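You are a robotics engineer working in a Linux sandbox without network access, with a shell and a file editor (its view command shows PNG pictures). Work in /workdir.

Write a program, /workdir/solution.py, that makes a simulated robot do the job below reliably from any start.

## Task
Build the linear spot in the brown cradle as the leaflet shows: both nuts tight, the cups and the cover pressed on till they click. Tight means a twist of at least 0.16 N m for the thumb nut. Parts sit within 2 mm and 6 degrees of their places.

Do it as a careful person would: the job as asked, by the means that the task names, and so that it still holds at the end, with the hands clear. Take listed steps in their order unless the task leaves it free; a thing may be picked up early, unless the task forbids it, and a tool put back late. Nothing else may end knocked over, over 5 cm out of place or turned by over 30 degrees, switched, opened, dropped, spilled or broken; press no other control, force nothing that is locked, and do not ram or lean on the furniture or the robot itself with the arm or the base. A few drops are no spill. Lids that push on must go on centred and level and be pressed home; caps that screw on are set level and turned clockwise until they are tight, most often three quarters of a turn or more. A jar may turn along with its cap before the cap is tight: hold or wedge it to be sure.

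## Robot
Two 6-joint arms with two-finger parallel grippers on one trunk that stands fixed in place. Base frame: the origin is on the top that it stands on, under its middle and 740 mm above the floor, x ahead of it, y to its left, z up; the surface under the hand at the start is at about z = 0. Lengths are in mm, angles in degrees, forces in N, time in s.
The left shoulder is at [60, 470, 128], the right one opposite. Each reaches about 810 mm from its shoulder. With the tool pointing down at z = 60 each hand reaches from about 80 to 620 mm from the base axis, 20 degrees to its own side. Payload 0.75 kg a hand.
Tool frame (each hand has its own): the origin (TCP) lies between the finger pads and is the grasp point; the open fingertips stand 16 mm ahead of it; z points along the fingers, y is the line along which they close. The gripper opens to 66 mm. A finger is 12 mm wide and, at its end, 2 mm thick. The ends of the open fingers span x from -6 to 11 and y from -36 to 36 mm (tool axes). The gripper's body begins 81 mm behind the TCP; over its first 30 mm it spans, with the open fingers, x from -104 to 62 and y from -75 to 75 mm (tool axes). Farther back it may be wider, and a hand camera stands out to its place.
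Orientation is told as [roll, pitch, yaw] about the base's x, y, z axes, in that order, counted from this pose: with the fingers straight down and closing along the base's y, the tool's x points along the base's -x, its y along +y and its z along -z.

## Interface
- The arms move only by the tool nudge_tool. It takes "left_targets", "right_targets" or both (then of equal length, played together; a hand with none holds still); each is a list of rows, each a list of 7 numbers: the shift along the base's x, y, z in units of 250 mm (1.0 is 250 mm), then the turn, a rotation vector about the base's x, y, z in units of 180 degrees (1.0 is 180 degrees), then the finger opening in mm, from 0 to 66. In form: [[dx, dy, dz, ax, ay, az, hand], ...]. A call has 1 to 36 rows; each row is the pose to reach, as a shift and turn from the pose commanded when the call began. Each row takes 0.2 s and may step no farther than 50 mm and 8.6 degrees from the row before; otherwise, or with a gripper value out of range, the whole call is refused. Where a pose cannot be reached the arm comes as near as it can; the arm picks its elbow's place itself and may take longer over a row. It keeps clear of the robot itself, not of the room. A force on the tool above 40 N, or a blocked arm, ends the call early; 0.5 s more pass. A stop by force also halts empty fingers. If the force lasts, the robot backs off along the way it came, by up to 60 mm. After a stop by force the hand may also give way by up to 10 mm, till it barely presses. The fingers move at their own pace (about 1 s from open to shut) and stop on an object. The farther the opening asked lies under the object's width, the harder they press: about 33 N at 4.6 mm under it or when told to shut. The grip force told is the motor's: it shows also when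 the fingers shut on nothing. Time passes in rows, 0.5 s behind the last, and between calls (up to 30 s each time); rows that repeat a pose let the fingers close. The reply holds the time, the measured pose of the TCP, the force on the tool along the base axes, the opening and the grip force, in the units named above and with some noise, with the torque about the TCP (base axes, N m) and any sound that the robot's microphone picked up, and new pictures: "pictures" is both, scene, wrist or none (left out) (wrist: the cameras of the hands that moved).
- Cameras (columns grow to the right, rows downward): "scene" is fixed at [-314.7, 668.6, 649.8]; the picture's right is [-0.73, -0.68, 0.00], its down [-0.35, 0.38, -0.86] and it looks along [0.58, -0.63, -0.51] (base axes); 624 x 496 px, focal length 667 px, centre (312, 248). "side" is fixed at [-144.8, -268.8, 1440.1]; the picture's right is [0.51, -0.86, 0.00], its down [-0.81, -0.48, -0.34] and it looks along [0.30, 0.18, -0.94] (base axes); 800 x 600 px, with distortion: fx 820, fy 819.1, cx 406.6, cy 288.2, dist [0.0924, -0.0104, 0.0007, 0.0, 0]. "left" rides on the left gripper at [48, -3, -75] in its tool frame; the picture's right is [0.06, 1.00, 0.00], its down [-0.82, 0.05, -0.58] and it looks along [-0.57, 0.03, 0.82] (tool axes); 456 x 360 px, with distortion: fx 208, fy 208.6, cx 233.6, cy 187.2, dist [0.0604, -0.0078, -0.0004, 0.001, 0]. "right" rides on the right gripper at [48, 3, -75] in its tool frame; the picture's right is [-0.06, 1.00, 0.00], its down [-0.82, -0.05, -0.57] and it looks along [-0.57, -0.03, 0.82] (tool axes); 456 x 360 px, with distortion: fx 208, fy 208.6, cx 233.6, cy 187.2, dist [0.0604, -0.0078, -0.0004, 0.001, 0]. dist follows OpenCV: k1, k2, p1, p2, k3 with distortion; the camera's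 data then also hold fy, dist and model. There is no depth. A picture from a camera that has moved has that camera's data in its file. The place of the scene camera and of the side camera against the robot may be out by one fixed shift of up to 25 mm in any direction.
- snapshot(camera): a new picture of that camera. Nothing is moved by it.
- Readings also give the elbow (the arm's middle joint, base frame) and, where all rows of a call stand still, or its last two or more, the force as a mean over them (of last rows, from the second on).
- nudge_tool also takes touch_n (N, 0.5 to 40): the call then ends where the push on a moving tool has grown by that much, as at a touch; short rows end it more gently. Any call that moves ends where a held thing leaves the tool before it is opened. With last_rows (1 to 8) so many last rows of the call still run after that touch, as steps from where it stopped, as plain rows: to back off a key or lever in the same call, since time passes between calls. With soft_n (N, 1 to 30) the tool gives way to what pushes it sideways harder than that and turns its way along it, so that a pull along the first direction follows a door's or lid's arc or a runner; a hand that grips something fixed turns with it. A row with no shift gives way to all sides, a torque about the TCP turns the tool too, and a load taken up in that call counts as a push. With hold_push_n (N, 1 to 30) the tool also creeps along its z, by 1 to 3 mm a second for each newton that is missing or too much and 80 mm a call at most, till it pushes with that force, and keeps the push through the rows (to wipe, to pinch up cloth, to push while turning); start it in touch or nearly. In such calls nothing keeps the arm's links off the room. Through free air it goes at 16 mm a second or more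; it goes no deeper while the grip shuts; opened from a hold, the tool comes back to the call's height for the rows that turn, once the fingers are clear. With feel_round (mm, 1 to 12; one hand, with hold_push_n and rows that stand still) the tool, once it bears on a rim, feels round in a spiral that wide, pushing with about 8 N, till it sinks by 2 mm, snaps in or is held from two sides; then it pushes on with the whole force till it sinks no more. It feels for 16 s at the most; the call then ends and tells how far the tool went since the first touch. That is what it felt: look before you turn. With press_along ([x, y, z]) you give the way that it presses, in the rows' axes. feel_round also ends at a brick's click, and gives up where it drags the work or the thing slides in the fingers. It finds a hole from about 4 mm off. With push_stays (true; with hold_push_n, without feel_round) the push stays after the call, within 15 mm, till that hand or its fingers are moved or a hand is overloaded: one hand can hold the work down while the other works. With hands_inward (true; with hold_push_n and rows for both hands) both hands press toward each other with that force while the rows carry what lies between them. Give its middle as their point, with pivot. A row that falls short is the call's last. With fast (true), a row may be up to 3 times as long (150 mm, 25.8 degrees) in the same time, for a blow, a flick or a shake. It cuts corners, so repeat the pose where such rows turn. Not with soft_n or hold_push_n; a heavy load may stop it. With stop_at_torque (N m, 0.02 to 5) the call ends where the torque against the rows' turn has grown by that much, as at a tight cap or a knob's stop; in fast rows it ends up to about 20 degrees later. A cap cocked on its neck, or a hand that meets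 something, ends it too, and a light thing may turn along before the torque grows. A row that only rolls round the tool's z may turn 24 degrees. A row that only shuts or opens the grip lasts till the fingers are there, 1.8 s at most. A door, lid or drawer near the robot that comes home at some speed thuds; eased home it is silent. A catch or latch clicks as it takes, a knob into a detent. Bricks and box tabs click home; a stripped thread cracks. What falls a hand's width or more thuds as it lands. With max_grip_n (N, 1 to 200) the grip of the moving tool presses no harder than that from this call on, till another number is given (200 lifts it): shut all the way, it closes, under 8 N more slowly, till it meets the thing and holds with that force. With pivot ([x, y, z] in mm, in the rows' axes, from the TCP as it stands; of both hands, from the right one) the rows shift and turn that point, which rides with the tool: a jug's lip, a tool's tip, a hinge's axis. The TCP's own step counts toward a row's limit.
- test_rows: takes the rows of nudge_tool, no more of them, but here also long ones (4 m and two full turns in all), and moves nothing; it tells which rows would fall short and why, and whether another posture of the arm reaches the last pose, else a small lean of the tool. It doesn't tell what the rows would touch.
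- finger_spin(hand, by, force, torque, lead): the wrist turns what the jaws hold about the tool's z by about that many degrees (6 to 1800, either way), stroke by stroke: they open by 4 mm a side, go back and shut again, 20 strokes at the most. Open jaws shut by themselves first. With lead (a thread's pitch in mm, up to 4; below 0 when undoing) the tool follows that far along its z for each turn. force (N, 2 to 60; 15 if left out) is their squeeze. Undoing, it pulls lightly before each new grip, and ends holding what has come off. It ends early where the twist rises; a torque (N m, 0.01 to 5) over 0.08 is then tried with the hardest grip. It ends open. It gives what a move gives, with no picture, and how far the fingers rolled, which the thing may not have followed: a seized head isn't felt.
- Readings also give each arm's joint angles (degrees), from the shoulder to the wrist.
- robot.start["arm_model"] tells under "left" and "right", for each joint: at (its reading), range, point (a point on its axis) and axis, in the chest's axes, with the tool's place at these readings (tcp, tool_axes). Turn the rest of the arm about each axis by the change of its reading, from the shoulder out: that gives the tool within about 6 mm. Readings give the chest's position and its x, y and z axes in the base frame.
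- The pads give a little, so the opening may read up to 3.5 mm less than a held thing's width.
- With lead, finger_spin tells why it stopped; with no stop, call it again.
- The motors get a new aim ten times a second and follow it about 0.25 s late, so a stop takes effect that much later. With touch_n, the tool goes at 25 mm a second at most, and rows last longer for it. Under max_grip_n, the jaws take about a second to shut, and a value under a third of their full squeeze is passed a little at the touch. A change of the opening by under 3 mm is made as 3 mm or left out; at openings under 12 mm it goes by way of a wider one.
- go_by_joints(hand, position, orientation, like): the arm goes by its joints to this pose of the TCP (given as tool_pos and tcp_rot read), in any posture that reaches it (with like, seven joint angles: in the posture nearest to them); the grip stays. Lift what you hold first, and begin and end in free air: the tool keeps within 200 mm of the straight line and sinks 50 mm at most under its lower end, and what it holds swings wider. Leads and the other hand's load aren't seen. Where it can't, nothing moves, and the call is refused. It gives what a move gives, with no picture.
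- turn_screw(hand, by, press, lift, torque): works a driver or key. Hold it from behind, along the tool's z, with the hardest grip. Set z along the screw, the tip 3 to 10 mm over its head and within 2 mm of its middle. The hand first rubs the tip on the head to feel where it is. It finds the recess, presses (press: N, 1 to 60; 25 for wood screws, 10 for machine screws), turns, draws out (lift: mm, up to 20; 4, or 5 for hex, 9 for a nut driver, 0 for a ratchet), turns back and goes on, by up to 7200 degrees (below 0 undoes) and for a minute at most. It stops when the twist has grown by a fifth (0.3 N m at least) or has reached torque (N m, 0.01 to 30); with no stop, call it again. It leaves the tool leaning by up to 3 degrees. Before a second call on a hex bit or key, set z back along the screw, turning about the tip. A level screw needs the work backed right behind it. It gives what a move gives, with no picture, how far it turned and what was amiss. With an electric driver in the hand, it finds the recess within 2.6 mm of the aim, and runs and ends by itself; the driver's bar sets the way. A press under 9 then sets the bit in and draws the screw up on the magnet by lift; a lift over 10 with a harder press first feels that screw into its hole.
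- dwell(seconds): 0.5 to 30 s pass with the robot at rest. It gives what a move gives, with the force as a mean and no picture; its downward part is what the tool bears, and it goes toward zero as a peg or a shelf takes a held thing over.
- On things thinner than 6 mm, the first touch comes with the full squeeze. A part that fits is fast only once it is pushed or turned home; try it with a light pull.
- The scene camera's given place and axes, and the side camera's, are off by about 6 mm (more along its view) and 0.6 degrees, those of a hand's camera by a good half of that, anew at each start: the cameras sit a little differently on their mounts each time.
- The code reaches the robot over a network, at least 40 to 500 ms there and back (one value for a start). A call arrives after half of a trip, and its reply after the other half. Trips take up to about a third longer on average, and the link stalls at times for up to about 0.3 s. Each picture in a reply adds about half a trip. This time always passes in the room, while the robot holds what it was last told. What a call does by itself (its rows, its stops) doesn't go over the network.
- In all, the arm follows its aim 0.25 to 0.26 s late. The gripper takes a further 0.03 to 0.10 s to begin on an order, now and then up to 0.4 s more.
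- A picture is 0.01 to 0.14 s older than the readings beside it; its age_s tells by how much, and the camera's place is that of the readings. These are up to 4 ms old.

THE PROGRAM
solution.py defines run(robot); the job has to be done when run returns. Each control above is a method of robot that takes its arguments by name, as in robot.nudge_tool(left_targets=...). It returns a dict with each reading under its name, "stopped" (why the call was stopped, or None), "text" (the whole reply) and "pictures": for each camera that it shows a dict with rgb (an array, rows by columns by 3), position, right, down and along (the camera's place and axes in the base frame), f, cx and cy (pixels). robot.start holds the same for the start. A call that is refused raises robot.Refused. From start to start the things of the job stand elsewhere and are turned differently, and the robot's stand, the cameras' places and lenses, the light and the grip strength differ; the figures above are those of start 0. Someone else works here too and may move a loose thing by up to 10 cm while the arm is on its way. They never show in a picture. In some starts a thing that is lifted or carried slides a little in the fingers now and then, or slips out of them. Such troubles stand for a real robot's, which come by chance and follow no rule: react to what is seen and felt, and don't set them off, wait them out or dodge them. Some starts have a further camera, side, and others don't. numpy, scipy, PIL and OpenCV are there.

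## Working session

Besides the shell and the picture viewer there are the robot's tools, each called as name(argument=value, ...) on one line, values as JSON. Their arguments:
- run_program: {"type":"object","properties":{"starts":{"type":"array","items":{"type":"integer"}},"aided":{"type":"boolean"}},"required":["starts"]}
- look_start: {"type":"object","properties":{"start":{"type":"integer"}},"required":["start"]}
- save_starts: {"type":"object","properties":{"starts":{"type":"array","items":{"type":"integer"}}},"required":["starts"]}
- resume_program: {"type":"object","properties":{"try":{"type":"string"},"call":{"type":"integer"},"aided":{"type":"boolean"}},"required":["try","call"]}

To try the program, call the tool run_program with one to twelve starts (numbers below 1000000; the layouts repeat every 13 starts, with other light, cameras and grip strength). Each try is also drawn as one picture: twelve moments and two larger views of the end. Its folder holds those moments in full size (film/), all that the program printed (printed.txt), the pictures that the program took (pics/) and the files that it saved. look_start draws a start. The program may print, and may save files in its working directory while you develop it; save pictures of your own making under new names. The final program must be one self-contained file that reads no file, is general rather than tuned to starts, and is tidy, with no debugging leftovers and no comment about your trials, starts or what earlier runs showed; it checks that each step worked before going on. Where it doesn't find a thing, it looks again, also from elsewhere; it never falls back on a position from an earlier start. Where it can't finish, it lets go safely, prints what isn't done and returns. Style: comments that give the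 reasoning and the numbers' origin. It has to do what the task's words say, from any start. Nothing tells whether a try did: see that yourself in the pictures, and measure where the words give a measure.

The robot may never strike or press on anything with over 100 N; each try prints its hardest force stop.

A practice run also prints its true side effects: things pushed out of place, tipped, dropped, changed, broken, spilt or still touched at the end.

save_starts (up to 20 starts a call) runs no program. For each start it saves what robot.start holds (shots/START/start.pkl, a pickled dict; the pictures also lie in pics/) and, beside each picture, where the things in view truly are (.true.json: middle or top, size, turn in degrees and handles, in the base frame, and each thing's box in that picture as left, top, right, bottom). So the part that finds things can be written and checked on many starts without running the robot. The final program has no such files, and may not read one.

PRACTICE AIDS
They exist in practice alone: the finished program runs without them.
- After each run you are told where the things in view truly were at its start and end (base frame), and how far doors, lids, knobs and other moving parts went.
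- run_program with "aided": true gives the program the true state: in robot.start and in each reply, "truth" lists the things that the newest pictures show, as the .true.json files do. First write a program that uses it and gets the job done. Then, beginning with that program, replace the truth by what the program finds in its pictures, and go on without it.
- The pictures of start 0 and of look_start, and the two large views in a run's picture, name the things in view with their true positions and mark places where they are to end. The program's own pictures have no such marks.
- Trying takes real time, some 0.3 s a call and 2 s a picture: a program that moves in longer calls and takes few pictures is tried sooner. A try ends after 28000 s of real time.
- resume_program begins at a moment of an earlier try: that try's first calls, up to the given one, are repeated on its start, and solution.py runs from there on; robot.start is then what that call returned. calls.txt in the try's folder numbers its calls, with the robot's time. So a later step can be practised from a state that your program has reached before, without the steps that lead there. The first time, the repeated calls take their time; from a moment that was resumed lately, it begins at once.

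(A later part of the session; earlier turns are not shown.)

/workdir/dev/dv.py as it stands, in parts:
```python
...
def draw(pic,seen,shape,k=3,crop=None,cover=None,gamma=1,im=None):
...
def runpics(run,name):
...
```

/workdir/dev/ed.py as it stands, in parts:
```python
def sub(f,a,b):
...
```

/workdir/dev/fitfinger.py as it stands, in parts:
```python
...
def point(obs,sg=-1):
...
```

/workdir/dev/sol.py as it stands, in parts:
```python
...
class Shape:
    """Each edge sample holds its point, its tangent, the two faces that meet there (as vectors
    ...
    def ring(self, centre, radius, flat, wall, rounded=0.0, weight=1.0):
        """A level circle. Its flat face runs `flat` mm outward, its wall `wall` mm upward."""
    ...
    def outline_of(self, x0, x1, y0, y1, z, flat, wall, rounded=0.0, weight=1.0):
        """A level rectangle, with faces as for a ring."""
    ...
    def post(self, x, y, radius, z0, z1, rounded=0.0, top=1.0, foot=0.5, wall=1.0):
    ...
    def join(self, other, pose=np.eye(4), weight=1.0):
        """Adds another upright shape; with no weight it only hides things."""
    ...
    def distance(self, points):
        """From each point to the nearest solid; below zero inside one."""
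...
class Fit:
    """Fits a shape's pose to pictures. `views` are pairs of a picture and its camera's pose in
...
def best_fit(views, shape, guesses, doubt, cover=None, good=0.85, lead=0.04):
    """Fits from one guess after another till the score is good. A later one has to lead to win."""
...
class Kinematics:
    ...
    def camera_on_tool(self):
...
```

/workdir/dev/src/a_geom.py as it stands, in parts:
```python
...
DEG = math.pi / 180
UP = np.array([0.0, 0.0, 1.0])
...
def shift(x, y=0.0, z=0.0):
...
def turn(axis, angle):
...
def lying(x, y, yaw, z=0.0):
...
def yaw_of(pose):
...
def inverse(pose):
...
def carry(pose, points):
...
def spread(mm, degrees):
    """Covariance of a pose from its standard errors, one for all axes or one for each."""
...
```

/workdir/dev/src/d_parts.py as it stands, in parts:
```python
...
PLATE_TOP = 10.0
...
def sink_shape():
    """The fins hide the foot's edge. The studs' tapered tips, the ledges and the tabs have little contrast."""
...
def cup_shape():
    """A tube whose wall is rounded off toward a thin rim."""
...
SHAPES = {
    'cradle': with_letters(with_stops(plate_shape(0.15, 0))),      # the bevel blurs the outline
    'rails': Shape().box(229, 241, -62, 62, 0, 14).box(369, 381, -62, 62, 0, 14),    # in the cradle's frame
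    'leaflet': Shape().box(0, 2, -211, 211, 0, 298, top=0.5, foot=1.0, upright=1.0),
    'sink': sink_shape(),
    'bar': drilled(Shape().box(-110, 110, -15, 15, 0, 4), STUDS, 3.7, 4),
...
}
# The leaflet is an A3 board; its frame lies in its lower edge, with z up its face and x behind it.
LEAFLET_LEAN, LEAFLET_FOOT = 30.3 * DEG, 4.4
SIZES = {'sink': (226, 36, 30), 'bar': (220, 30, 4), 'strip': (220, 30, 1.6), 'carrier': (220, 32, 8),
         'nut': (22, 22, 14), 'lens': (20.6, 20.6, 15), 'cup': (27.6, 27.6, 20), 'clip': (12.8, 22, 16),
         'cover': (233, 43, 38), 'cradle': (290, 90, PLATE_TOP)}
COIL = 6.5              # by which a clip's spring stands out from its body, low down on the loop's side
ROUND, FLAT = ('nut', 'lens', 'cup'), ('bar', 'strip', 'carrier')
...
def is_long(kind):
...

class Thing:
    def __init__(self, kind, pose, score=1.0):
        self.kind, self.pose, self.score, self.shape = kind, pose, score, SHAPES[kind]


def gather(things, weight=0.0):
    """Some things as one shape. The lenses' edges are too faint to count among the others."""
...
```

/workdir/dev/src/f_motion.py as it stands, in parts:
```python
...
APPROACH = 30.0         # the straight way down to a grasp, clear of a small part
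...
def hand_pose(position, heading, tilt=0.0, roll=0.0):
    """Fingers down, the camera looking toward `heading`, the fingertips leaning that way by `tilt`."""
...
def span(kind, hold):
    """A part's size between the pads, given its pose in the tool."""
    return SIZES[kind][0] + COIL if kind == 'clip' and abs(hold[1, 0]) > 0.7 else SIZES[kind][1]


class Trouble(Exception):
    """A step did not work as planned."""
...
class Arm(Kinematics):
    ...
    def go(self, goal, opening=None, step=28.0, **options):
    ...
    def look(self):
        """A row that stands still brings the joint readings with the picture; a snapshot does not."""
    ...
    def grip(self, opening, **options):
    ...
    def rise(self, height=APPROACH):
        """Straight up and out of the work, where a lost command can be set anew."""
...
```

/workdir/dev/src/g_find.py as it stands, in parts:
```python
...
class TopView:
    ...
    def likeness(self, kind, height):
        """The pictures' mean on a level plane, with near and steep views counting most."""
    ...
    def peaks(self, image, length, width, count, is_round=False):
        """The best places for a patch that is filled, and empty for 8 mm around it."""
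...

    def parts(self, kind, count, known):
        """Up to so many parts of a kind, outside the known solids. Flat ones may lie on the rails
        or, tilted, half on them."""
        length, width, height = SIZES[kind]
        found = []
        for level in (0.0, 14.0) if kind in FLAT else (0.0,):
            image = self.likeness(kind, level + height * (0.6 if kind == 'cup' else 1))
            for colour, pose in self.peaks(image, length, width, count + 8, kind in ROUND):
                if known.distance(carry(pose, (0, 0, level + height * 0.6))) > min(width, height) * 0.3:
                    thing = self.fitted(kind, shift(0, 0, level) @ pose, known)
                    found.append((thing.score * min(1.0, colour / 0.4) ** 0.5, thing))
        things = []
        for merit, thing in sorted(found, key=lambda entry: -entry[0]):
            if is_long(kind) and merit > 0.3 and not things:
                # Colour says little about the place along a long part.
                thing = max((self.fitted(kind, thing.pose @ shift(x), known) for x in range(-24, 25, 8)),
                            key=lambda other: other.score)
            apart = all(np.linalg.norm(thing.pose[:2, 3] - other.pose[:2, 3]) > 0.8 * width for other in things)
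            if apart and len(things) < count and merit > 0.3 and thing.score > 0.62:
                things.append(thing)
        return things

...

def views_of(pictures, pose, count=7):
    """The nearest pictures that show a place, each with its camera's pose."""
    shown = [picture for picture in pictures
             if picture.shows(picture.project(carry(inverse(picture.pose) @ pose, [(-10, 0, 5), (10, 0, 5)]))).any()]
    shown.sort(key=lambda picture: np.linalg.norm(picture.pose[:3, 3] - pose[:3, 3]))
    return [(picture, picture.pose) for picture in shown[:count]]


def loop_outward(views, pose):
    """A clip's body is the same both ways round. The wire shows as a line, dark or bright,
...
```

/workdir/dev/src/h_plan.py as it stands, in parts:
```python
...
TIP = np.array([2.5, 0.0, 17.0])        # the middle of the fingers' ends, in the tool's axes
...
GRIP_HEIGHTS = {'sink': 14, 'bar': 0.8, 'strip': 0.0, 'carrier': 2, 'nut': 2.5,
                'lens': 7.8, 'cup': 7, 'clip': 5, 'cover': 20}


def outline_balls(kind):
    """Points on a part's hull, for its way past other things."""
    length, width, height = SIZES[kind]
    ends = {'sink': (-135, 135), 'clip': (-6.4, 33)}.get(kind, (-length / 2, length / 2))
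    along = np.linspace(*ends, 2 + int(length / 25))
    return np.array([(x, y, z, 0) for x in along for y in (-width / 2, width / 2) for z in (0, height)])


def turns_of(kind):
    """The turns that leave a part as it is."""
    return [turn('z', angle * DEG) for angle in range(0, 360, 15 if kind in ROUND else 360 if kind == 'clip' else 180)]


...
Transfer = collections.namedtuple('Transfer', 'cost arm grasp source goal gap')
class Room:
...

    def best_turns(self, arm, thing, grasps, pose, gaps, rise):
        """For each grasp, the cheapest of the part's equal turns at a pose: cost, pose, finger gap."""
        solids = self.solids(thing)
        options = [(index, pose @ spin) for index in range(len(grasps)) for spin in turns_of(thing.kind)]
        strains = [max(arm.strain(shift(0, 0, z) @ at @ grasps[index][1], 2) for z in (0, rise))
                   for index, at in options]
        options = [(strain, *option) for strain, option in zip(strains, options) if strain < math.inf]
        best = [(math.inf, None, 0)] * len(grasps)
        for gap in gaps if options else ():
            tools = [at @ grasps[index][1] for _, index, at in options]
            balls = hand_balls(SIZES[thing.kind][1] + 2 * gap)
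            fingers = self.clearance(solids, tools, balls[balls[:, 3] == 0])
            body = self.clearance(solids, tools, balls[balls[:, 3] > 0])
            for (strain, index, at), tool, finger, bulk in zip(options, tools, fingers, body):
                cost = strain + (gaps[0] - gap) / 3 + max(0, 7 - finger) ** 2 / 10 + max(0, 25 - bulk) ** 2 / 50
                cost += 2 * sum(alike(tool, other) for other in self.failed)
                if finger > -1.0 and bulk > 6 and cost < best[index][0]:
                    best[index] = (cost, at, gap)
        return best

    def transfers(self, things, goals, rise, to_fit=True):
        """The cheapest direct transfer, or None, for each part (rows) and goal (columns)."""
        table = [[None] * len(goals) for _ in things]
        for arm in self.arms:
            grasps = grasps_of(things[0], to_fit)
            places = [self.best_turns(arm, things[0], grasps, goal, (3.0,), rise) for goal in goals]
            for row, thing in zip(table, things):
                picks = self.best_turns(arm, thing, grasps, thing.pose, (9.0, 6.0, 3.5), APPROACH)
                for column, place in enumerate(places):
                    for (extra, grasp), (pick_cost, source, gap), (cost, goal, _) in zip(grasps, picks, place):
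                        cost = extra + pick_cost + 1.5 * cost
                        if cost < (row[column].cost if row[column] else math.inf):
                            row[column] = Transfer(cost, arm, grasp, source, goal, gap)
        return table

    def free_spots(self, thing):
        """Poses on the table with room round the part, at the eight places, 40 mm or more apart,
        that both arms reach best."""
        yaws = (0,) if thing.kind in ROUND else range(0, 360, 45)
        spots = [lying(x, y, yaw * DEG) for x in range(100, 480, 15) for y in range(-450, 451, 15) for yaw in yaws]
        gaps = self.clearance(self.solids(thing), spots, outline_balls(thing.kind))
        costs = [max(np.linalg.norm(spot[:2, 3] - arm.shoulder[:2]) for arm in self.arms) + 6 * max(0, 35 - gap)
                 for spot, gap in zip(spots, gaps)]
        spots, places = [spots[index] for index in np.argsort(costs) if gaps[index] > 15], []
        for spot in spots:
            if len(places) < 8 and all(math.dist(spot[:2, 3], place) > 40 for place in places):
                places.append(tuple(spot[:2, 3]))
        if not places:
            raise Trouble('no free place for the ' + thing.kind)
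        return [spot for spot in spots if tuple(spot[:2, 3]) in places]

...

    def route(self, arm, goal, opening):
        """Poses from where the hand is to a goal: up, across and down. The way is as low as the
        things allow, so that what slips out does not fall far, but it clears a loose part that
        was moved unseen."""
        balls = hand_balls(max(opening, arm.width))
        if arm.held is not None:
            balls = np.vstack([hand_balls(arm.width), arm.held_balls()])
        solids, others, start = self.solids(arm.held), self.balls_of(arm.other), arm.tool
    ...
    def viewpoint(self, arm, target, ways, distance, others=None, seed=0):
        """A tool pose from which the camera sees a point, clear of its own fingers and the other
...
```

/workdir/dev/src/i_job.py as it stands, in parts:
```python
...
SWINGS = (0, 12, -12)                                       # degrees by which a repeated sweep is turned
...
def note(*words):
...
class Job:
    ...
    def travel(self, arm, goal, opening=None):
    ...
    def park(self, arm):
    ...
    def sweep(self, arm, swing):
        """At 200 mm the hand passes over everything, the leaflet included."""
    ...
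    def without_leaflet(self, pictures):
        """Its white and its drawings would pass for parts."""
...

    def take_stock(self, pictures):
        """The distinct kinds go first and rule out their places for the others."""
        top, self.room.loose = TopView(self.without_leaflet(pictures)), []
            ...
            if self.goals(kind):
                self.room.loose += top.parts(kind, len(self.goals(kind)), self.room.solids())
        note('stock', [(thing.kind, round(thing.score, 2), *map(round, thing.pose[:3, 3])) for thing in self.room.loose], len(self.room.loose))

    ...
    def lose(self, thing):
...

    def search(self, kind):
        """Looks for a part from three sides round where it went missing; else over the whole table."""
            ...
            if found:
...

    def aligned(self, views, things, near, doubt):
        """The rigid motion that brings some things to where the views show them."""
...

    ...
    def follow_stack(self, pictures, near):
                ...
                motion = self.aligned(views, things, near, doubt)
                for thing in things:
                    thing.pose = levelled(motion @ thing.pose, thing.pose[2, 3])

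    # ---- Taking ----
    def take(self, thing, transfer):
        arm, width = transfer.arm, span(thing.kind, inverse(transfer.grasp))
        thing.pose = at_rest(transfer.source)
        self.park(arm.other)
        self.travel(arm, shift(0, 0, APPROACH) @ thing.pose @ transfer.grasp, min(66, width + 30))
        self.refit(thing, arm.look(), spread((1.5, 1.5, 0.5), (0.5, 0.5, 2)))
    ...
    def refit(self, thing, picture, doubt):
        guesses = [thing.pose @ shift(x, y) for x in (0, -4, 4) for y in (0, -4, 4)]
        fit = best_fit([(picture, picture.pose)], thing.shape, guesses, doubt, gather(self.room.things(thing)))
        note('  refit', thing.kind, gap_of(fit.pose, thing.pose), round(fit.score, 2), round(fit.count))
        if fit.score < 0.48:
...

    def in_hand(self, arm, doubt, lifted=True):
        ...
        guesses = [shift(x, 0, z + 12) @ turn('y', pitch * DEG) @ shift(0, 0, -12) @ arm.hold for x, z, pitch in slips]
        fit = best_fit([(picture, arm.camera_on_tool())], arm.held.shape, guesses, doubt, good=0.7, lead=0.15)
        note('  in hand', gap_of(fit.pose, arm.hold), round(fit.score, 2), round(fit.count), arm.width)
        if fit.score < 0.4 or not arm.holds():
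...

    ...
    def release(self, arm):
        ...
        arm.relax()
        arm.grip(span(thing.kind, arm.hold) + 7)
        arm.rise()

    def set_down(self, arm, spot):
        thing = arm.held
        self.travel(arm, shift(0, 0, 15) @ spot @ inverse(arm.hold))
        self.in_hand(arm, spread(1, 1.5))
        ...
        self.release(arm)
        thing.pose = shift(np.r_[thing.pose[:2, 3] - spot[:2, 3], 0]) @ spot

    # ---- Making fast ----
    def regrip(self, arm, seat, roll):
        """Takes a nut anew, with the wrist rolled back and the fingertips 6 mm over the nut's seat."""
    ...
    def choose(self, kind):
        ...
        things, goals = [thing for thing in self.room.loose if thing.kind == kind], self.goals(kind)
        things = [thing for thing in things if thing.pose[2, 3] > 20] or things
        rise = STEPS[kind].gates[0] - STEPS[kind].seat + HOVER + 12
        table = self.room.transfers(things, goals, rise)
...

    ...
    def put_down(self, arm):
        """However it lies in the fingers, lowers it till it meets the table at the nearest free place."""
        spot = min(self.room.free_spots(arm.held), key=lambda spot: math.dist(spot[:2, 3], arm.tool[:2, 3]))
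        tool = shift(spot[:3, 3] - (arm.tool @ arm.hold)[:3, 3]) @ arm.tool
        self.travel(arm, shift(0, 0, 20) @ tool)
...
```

View /workdir/dev/v/a.png

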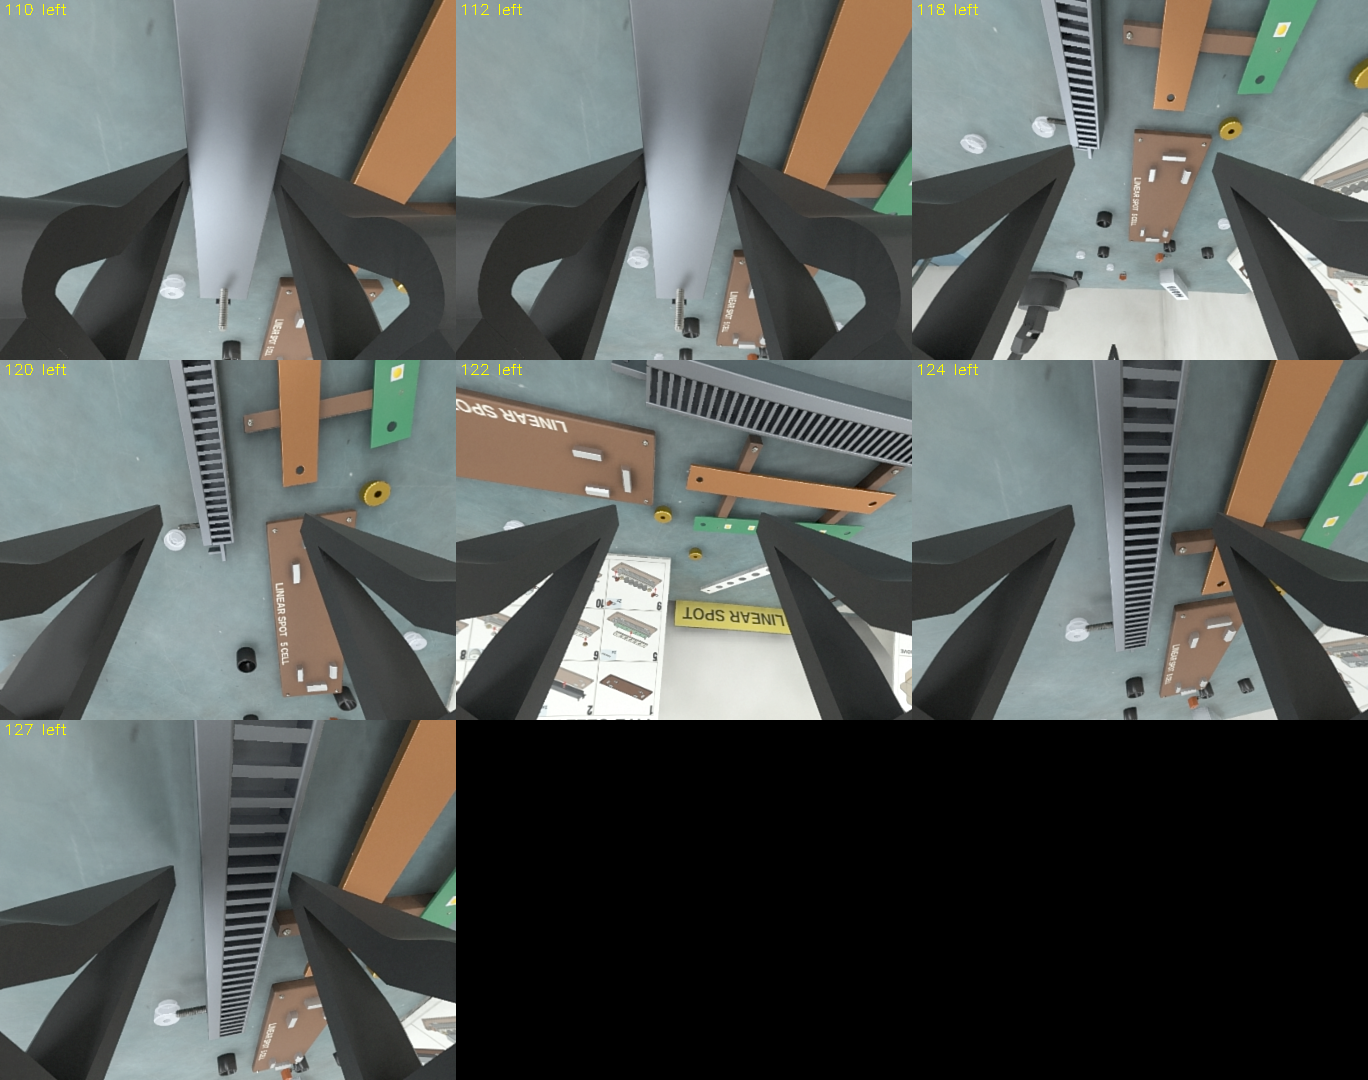

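```bash
cd /workdir/dev; cat > /tmp/e.py <<'E'
from ed import sub
sub('a_geom.py','''** 2)
''','''** 2)


def within(pose, doubt):
    """A covariance that is given in a pose's outer axes, in its own."""
    rot = np.kron(np.eye(2), pose[:3, :3])
    return rot.T @ doubt @ rot
''')
sub('d_parts.py','''# The leaflet is an A3 board''','''# A part that has fallen over also shows its underside.
FALLEN = {
    'sink': sink_shape().outline_of(-113.3, 113.3, -17.55, 17.55, 0, -35, 30),
    'nut': Shape().join(SHAPES['nut']).post(0, 0, 7.5, 0, 2.5, top=0, foot=1).ring((0, 0, 0), 3.25, 4, 14),
    'cup': cup_shape().ring((0, 0, 0), 12.1, 1.8, 20),
}
# The leaflet is an A3 board''')
sub('d_parts.py','''class Thing:
    def __init__(self, kind, pose, score=1.0):
        self.kind, self.pose, self.score, self.shape = kind, pose, score, SHAPES[kind]
''','''def rolled(kind, degrees):
    """A part's pose when it is turned about its length and touches the table, its middle over the origin."""
    _, width, height = SIZES[kind]
    angle = degrees * DEG
    middle = (width * abs(math.sin(angle)) + height * abs(math.cos(angle))) / 2
    return shift(0, 0, middle) @ turn('x', angle) @ shift(0, 0, -height / 2)


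def lies_of(kind):
    """How a part can come to rest after a fall: upright, on its side or, if round, upside down."""
    if kind in ROUND:
        return [np.eye(4), rolled(kind, 180)] + [turn('z', yaw * DEG) @ rolled(kind, 90) for yaw in range(0, 360, 30)]
    return [np.eye(4)] + [turn('z', yaw) @ rolled(kind, 90) for yaw in (0, math.pi) if kind in ('sink', 'cover')]


class Thing:
    def __init__(self, kind, pose, score=1.0):
        self.kind, self.pose, self.score = kind, pose, score

    @property
    def has_fallen(self):
        return self.pose[2, 2] < 0.6

    @property
    def shape(self):
        return FALLEN[self.kind] if self.has_fallen and self.kind in FALLEN else SHAPES[self.kind]
''')
sub('f_motion.py','''    return SIZES[kind][0] + COIL if kind == 'clip' and abs(hold[1, 0]) > 0.7 else SIZES[kind][1]
''','''    length, width, height = SIZES[kind]
    return (length + COIL * (kind == 'clip'), width, height)[np.abs(hold[1, :3]).argmax()]
''')
s=open('src/g_find.py').read()
a=s.index('    def parts(');b=s.index('def views_of(')
s=s[:a]+'''    def parts(self, kind, count, known, dropped=False):
        """Up to so many parts of a kind, outside the known solids. Flat ones may lie on the rails
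        or, tilted, half on them. One that was dropped may lie any way up, and on the cradle's plate."""
        length, width, height = SIZES[kind]
        levels = (0.0, 14.0) if kind in FLAT else (0.0, PLATE_TOP) if dropped else (0.0,)
        lies, found = lies_of(kind) if dropped else [np.eye(4)], []
        for level in levels:
            image = self.likeness(kind, level + height * (0.6 if kind == 'cup' else 1))
            for colour, pose in self.peaks(image, length, width, count + 8, kind in ROUND):
                if known.distance(carry(pose, (0, 0, level + height * 0.6))) > min(width, height) * 0.3:
                    place = shift(0, 0, level) @ pose
                    thing = self.fitted(kind, [place @ lie for lie in lies], known)
                    found.append((thing.score * min(1.0, colour / 0.4) ** 0.5, thing, place))
        things = []
        for merit, thing, place in sorted(found, key=lambda entry: -entry[0]):
            if is_long(kind) and merit > 0.3 and not things:
                # Colour says little about the place along a long part.
                guesses = [thing.pose] + [place @ lie for lie in lies if dropped]
                thing = self.fitted(kind, [guess @ shift(x) for guess in guesses for x in range(-24, 25, 8)], known)
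            apart = all(np.linalg.norm(thing.pose[:2, 3] - other.pose[:2, 3]) > 0.8 * width for other in things)
            if apart and len(things) < count and merit > 0.3 and thing.score > 0.62:
                things.append(thing)
        return things

    def fitted(self, kind, guesses, known):
        doubt = spread((4, 4, 5), (2, 4, 2)) if is_long(kind) else spread((4, 4, 2), (1, 1, 10))
        return likeliest(self.pictures, kind, guesses, doubt, known)


def likeliest(pictures, kind, guesses, doubt, known):
    """The part as it fits best from one of the guesses. `doubt` is along and across it, and upward."""
    things = []
    for guess in guesses:
        views, level = views_of(pictures, guess), turn('z', -yaw_of(guess)) @ guess
        fit = Fit(views, Thing(kind, guess).shape, guess, within(level, doubt), (7, 4, 2.5, 1.5), known)
        pose = loop_outward(views, fit.pose) if kind == 'clip' else fit.pose
        things.append(Thing(kind, pose, fit.score * min(1.0, fit.count / 30)))
    return max(things, key=lambda thing: thing.score)


'''+s[b:]
open('src/g_find.py','w').write(s)

sub('h_plan.py','''    def best_turns(self, arm, thing, grasps, pose, gaps, rise):
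        """For each grasp, the cheapest of the part's equal turns at a pose: cost, pose, finger gap."""
        solids = self.solids(thing)
        options = [(index, pose @ spin) for index in range(len(grasps)) for spin in turns_of(thing.kind)]
''','''    def best_poses(self, arm, thing, grasps, poses, gaps, rise):
        """For each grasp, the cheapest of some poses of the part: cost, pose, finger gap."""
        solids = self.solids(thing)
        options = list(itertools.product(range(len(grasps)), poses))
''')
sub('h_plan.py','''            places = [self.best_turns(arm, things[0], grasps, goal, (3.0,), rise) for goal in goals]
            for row, thing in zip(table, things):
                picks = self.best_turns(arm, thing, grasps, thing.pose, (9.0, 6.0, 3.5), APPROACH)
''','''            places = [self.best_poses(arm, things[0], grasps, goal @ turns, (3.0,), rise) for goal in goals]
            for row, thing in zip(table, things):
                picks = self.best_poses(arm, thing, grasps, thing.pose @ turns, GAPS, APPROACH)
''')
sub('h_plan.py','''        table = [[None] * len(goals) for _ in things]
''','''        table, turns = [[None] * len(goals) for _ in things], turns_of(things[0].kind)
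''')
sub('h_plan.py','''    return [turn('z', angle * DEG) for angle in range(0, 360, 15 if kind in ROUND else 360 if kind == 'clip' else 180)]
''','''    step = 15 if kind in ROUND else 360 if kind == 'clip' else 180
    return np.array([turn('z', angle * DEG) for angle in range(0, 360, step)])
''')
sub('h_plan.py','''                'lens': 7.8, 'cup': 7, 'clip': 5, 'cover': 20}
''','''                'lens': 7.8, 'cup': 7, 'clip': 5, 'cover': 20}
GAPS = (9.0, 6.0, 3.5)                  # between an open finger and the part; the wider the safer
''')
sub('h_plan.py','''    def free_spots(self, thing):
        """Poses on the table with room round the part, at the eight places, 40 mm or more apart,
        that both arms reach best."""
''','''    def free_spots(self, thing, near=None):
        """Poses on the table with room round the part, at the eight places, 40 mm or more apart,
        that both arms reach best, or that lie nearest to a point."""
        points = [arm.shoulder for arm in self.arms] if near is None else [near]
''')
sub('h_plan.py','''max(np.linalg.norm(spot[:2, 3] - arm.shoulder[:2]) for arm in self.arms) + 6''','''max(math.dist(spot[:2, 3], point[:2]) for point in points) + 6''')
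sub('h_plan.py','''    def route(self, arm, goal, opening):''','''    def righting(self, thing):
        """A transfer that turns a fallen part so far that it drops onto its next face. A round one
        turns by 80 degrees about the pads' axis, a long one by 58 with the hand leaning sideways:
        farther, the gripper's body would touch the table."""
        kind, (_, width, height) = thing.kind, SIZES[thing.kind]
        start = 180 if thing.pose[2, 2] < -0.7 else 90
        lie, leaning = rolled(kind, start), rolled(kind, start - (80 if kind in ROUND else 58))
        if kind in ROUND:
            tools = [hand_pose(carry(lie, (0, 0, 0.6 * height)), heading * DEG, tilt * DEG) @ shift(UP * 2 - TIP)
                     for heading, tilt in ((90, 48), (-90, -32))]
        else:
            tools = [hand_pose((0, 0, width - 10), heading * DEG, 5 * DEG) @ shift(-TIP) for heading in (0, 180)]
        grasps = [(0.0, inverse(lie) @ tool) for tool in tools]
        sources = thing.pose @ turns_of(kind) if start == 180 else [thing.pose]
        spots = self.free_spots(thing, thing.pose[:3, 3]) + self.free_spots(thing)
        goals = [spot @ spin @ leaning for spot in spots for spin in turns_of(kind)]
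        options = [Transfer(pick_cost + cost, arm, grasp, source, goal, gap) for arm in self.arms
                   for (_, grasp), (pick_cost, source, gap), (cost, goal, _)
                   in zip(grasps, self.best_poses(arm, thing, grasps, sources, GAPS, APPROACH),
                          self.best_poses(arm, thing, grasps, goals, (3.0,), APPROACH))]
        best = min(options, key=lambda transfer: transfer.cost)
        return best if best.cost < math.inf else None

    def route(self, arm, goal, opening):''')

s=open('src/i_job.py').read()
a=s.index('    def search(');b=s.index('    def aligned(')
s=s[:a]+'''    def look_round(self, place, distance, slant):
        """Pictures of a place from three sides, by the nearer arm."""
        arm, pictures = min(self.arms, key=lambda arm: np.linalg.norm(arm.shoulder - place)), []
        self.park(arm.other)
        inward = lying(0, 0, math.atan2(*(arm.shoulder - place)[1::-1]))
        for way in ((slant, -slant, 1), (0.6 * slant, 0, 1), (slant, slant, 1)):
            tool = self.room.viewpoint(arm, place, [carry(inward, way)], distance, seed=self.searches)
            if tool is not None:
                self.travel(arm, tool, 66)
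                pictures.append(arm.look())
        return self.without_leaflet(pictures)

    def examine(self, thing):
        """Which way up a round part lies shows only from near by, and with its height taken as known."""
        x, y, z = carry(thing.pose, (0, 0, SIZES[thing.kind][2] / 2))
        place = shift(x, y, PLATE_TOP * (z > 15.5))
        pictures = self.look_round(place[:3, 3] + 7 * UP, 140, 0.6)
        seen = likeliest(pictures, thing.kind, place @ lies_of(thing.kind), spread((2, 2, 0.4), (1, 1, 10)),
                         self.room.solids(thing))
        note('  examined', self.link.robot.n, round(seen.score, 2), seen.pose[:3, 3], 'axis', seen.pose[:3, 2], 'was', thing.pose[:3, 2])
        if seen.score > 0.62:
            thing.pose = seen.pose

    def search(self, kind):
        """Looks for a part round where it went missing; else over the whole table."""
        self.searches += 1
        found = []
        if kind in self.last_seen:
            place = self.last_seen.pop(kind)
            top = TopView(self.look_round(place, 240, 0.5), place[:2] - 190, place[:2] + 190)
            found = top.parts(kind, 1, self.room.solids(), True)
            note('  found', self.link.robot.n, [(round(thing.score, 2), thing.pose[:3, 3], thing.pose[:3, 2]) for thing in found], 'near', place)
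            self.room.loose += found
        if not found:
            for arm in self.arms:
                self.park(arm)
            self.take_stock([picture for arm in self.arms for picture in self.sweep(arm, SWINGS[self.searches % 3])], kind)
            found = [thing for thing in self.room.loose if thing.kind == kind]
        if not found:
            raise Trouble('no %s is to be seen' % kind)
        for thing in found if kind in ROUND else ():
            self.examine(thing)

'''+s[b:]
open('src/i_job.py','w').write(s)
sub('i_job.py','''    def take_stock(self, pictures):
''','''    def take_stock(self, pictures, missing=None):
''')
sub('i_job.py','''top.parts(kind, len(self.goals(kind)), self.room.solids())''','''top.parts(kind, len(self.goals(kind)), self.room.solids(), kind == missing)''')
sub('i_job.py','''        guesses = [thing.pose @ shift(x, y) for x in (0, -4, 4) for y in (0, -4, 4)]
        fit = best_fit([(picture, picture.pose)], thing.shape, guesses, doubt, gather(self.room.things(thing)))
''','''        along = turn('z', yaw_of(thing.pose))
        guesses = [shift(carry(along, (x, y, 0))) @ thing.pose for x in (0, -4, 4) for y in (0, -4, 4)]
        fit = best_fit([(picture, picture.pose)], thing.shape, guesses, within(thing.pose, doubt),
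                       gather(self.room.things(thing)))
''')
sub('i_job.py','''        fit = best_fit([(picture, arm.camera_on_tool())], arm.held.shape, guesses, doubt, good=0.7, lead=0.15)
''','''        fit = best_fit([(picture, arm.camera_on_tool())], arm.held.shape, guesses, within(arm.hold, doubt),
                       good=0.7, lead=0.15)
''')
sub('i_job.py','''        arm.grip(span(thing.kind, arm.hold) + 7)
        arm.rise()
''','''        arm.grip(span(thing.kind, arm.hold) + 7)
        if abs(arm.tool[2, 1]) > 0.5:
            # The hand leans sideways, with one finger under the part.
            arm.go(arm.tool @ shift(0, 0, -25), step=5)
        arm.rise()
''')
sub('i_job.py','''        thing.pose = shift(np.r_[thing.pose[:2, 3] - spot[:2, 3], 0]) @ spot
''','''        thing.pose = shift(np.r_[thing.pose[:2, 3] - spot[:2, 3], 0]) @ spot
        if spot[2, 2] < 0.99:
            self.lose(thing)            # it was let go leaning, and has dropped onto a face
''')
sub('i_job.py','''        things = [thing for thing in things if thing.pose[2, 3] > 20] or things
''','''        for thing in things:
            if thing.has_fallen:
                transfer = self.room.righting(thing)
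                if transfer is None:
                    self.lose(thing)
                    raise Trouble('neither arm can set the %s upright' % kind)
                return thing, transfer, False
        things = [thing for thing in things if thing.pose[2, 3] > 20] or things
''')
sub('i_job.py','''        spot = min(self.room.free_spots(arm.held), key=lambda spot: math.dist(spot[:2, 3], arm.tool[:2, 3]))
''','''        spot = self.room.free_spots(arm.held, arm.tool[:3, 3])[0]
''')
E
PYTHONPATH=. python /tmp/e.py; sed -i '/for t in job.room.things():t.shape=SHAPES\[t.kind\]/d; /^    else:$/d' h0.py; sed -n 15,26p h0.py; ./mk.sh; cat > t38.py <<'E'
from dv import *
import time
job,V,L=runpics('046_start53','116')
P=[p for p in V if 117<=p.call<=122];place=job.last_seen['sink'];t0=time.process_time()
top=TopView(job.without_leaflet(P),place[:2]-190,place[:2]+190)
found=top.parts('sink',1,job.room.solids(),True);print([(t.score,t.pose) for t in found],time.process_time()-t0)
t=found[0];job.room.loose.append(t);tr=job.room.righting(t);print(tr,time.process_time()-t0)
cv2.imwrite('v/a.png',np.hstack([cv2.resize(draw(p,inverse(p.pose)@t.pose,t.shape,2),None,fx=.7,fy=.7) for p in P]))
job,V,L=runpics('046_start59','469')
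P=[p for p in V if 470<=p.call<=476];place=job.last_seen['nut'];t0=time.process_time()
top=TopView(job.without_leaflet(P),place[:2]-190,place[:2]+190)
found=top.parts('nut',1,job.room.solids(),True);print([(t.score,t.pose) for t in found],time.process_time()-t0)
for lo,hi in((470,476),(479,482)):
  P=[p for p in V if lo<=p.call<=hi]
  print([round(likeliest(P,'nut',[shift(207,-68.5)@l],spread((2,2,.4),(1,1,10)),job.room.solids()).score,2) for l in lies_of('nut')])
t=found[0];job.room.loose.append(t);t.pose=shift(207,-68.5)@rolled('nut',180);tr=job.room.righting(t);print(tr,time.process_time()-t0)
E
python t38.py
```

```text
      if fails[kind]>limit:print(traceback.format_exc());raise Enough()
      raise
    finally:print('   real',round(time.time()-t0),'cpu',round(time.process_time()))
  Job.advance=adv
  try:
    if fresh:job.survey()
    for kind in STEPS:
      if not job.is_done(kind):job.finish(kind)
      if kind==last:break
    R.keep('end',job)
    for arm in job.arms:job.park(arm)
  except Exception: print(traceback.format_exc())
[(0.9166666666666666, array([[ -0.05,   0.01,  -1.  , 296.07],
       [ -1.  ,  -0.  ,   0.05, 290.95],
       [ -0.  ,   1.  ,   0.01,  18.28],
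       [  0.  ,   0.  ,   0.  ,   1.  ]]))] 6.219844602999999
Transfer(cost=0.0, arm=<sol.Arm object at 0x7fc28198fb60>, grasp=array([[-1.  ,  0.  ,  0.09,  1.01],
       [-0.09,  0.  , -1.  , 25.15],
       [-0.  , -1.  , -0.  , 15.  ],
       [ 0.  ,  0.  ,  0.  ,  1.  ]]), source=array([[ -0.05,   0.01,  -1.  , 296.07],
       [ -1.  ,  -0.  ,   0.05, 290.95],
       [ -0.  ,   1.  ,   0.01,  18.28],
       [  0.  ,   0.  ,   0.  ,   1.  ]]), goal=array([[ -0.  ,   0.85,  -0.53, 107.95],
       [ -1.  ,  -0.  ,   0.  ,  60.  ],
       [  0.  ,   0.53,   0.85,   9.54],
       [  0.  ,   0.  ,   0.  ,   1.  ]]), gap=9.0) 11.279054463
[(0.8910369068541301, array([[  1.  ,  -0.02,  -0.01, 207.21],
       [  0.02,   1.  ,   0.01, -68.5 ],
       [  0.01,  -0.01,   1.  ,  -1.13],
       [  0.  ,   0.  ,   0.  ,   1.  ]]))] 1.3643800479999992
[0.84, 0.77, 0.5, 0.46, 0.52, 0.61, 0.57, 0.34, 0.49, 0.51, 0.49, 0.57, 0.53, 0.43]
[0.95, 0.79, 0.47, 0.34, 0.31, 0.35, 0.31, 0.37, 0.5, 0.41, 0.44, 0.45, 0.41, 0.35]
Transfer(cost=0.15717083041430543, arm=<sol.Arm object at 0x7fc2815a6650>, grasp=array([[-0.  ,  1.  , -0.  ,  0.  ],
       [-0.85, -0.  , -0.53, 10.07],
       [-0.53, -0.  ,  0.85, -3.  ],
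       [ 0.  ,  0.  ,  0.  ,  1.  ]]), source=array([[ -0.71,   0.71,   0.  , 207.  ],
       [  0.71,   0.71,  -0.  , -68.5 ],
       [ -0.  ,  -0.  ,  -1.  ,  14.  ],
       [  0.  ,   0.  ,   0.  ,   1.  ]]), goal=array([[   0.87,   -0.09,   -0.49,  208.45],
       [  -0.5 ,   -0.15,   -0.85, -114.03],
       [   0.  ,    0.98,   -0.17,   13.26],
       [   0.  ,    0.  ,    0.  ,    1.  ]]), gap=9.0) 3.1331740229999987
```

```bash
cd /workdir; ls dev dev/src runs | head -150; wc -l dev/src/*
```

```text
dev:
__pycache__
ba.pkl
ba.py
build.py
cal0.pkl
cal1.pkl
cal1.py
cal12.pkl
cal2.pkl
cal2.py
cam.py
cr.pkl
dv.py
e1.py
e2.py
e3.py
e4.py
e5.py
e6.py
e7.py
ed.py
fitcradle.py
fitfinger.py
h0.py
head.txt
inv0.pkl
inv1.pkl
inv10.pkl
inv11.pkl
inv2.pkl
inv3.pkl
inv4.pkl
inv5.pkl
inv6.pkl
inv7.pkl
inv8.pkl
inv9.pkl
last.py
lens29.pkl
lens30.pkl
lens31.pkl
lens32.pkl
lens33.pkl
lens34.pkl
lens35.pkl
lens36.pkl
lens37.pkl
lens38.pkl
lenstake.pkl
lib0.py
lv.py
mk.sh
o0.txt
o5.txt
old
plot.py
rec.py
round.pkl
seat.pkl
seg.sh
sheet.py
sinksets.pkl
sol.py
src
t.py
t10.py
t11.py
t12.py
t13.py
t14.py
t15.py
t16.py
t17.py
t18.py
t19.py
t2.py
t20.py
t21.py
t22.py
t23.py
t24.py
t25.py
t26.py
t27.py
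t28.py
t29.py
t3.py
t30.py
t31.py
t32.py
t33.py
t34.py
t35.py
t36.py
t37.py
t38.py
t4.py
t5.py
t6.py
t7.py
t8.py
t9.py
t_top.py
tcal.py
true.pkl
tv.py
v
x1.py
x2.py
x3.py
x4.py
x5.py
x6.py
x7.py
x8.py
x9.py
xl.py
y1.py
y2.py
y3.py
y4.py
y5.py

dev/src:
a_geom.py
b_vision.py
c_arm.py
d_parts.py
e_calib.py
f_motion.py
g_find.py
h_plan.py
i_job.py

runs:
002_start0
003_start0
004_start0
004_start1
005_start0
006_start0
006_start5
006_start7
007_start0
007_start1
007_start2
007_start3
008_start0
009_start0
    94 dev/src/a_geom.py
   314 dev/src/b_vision.py
   153 dev/src/c_arm.py
   163 dev/src/d_parts.py
    72 dev/src/e_calib.py
   294 dev/src/f_motion.py
   136 dev/src/g_find.py
   233 dev/src/h_plan.py
   678 dev/src/i_job.py
  2137 total
```

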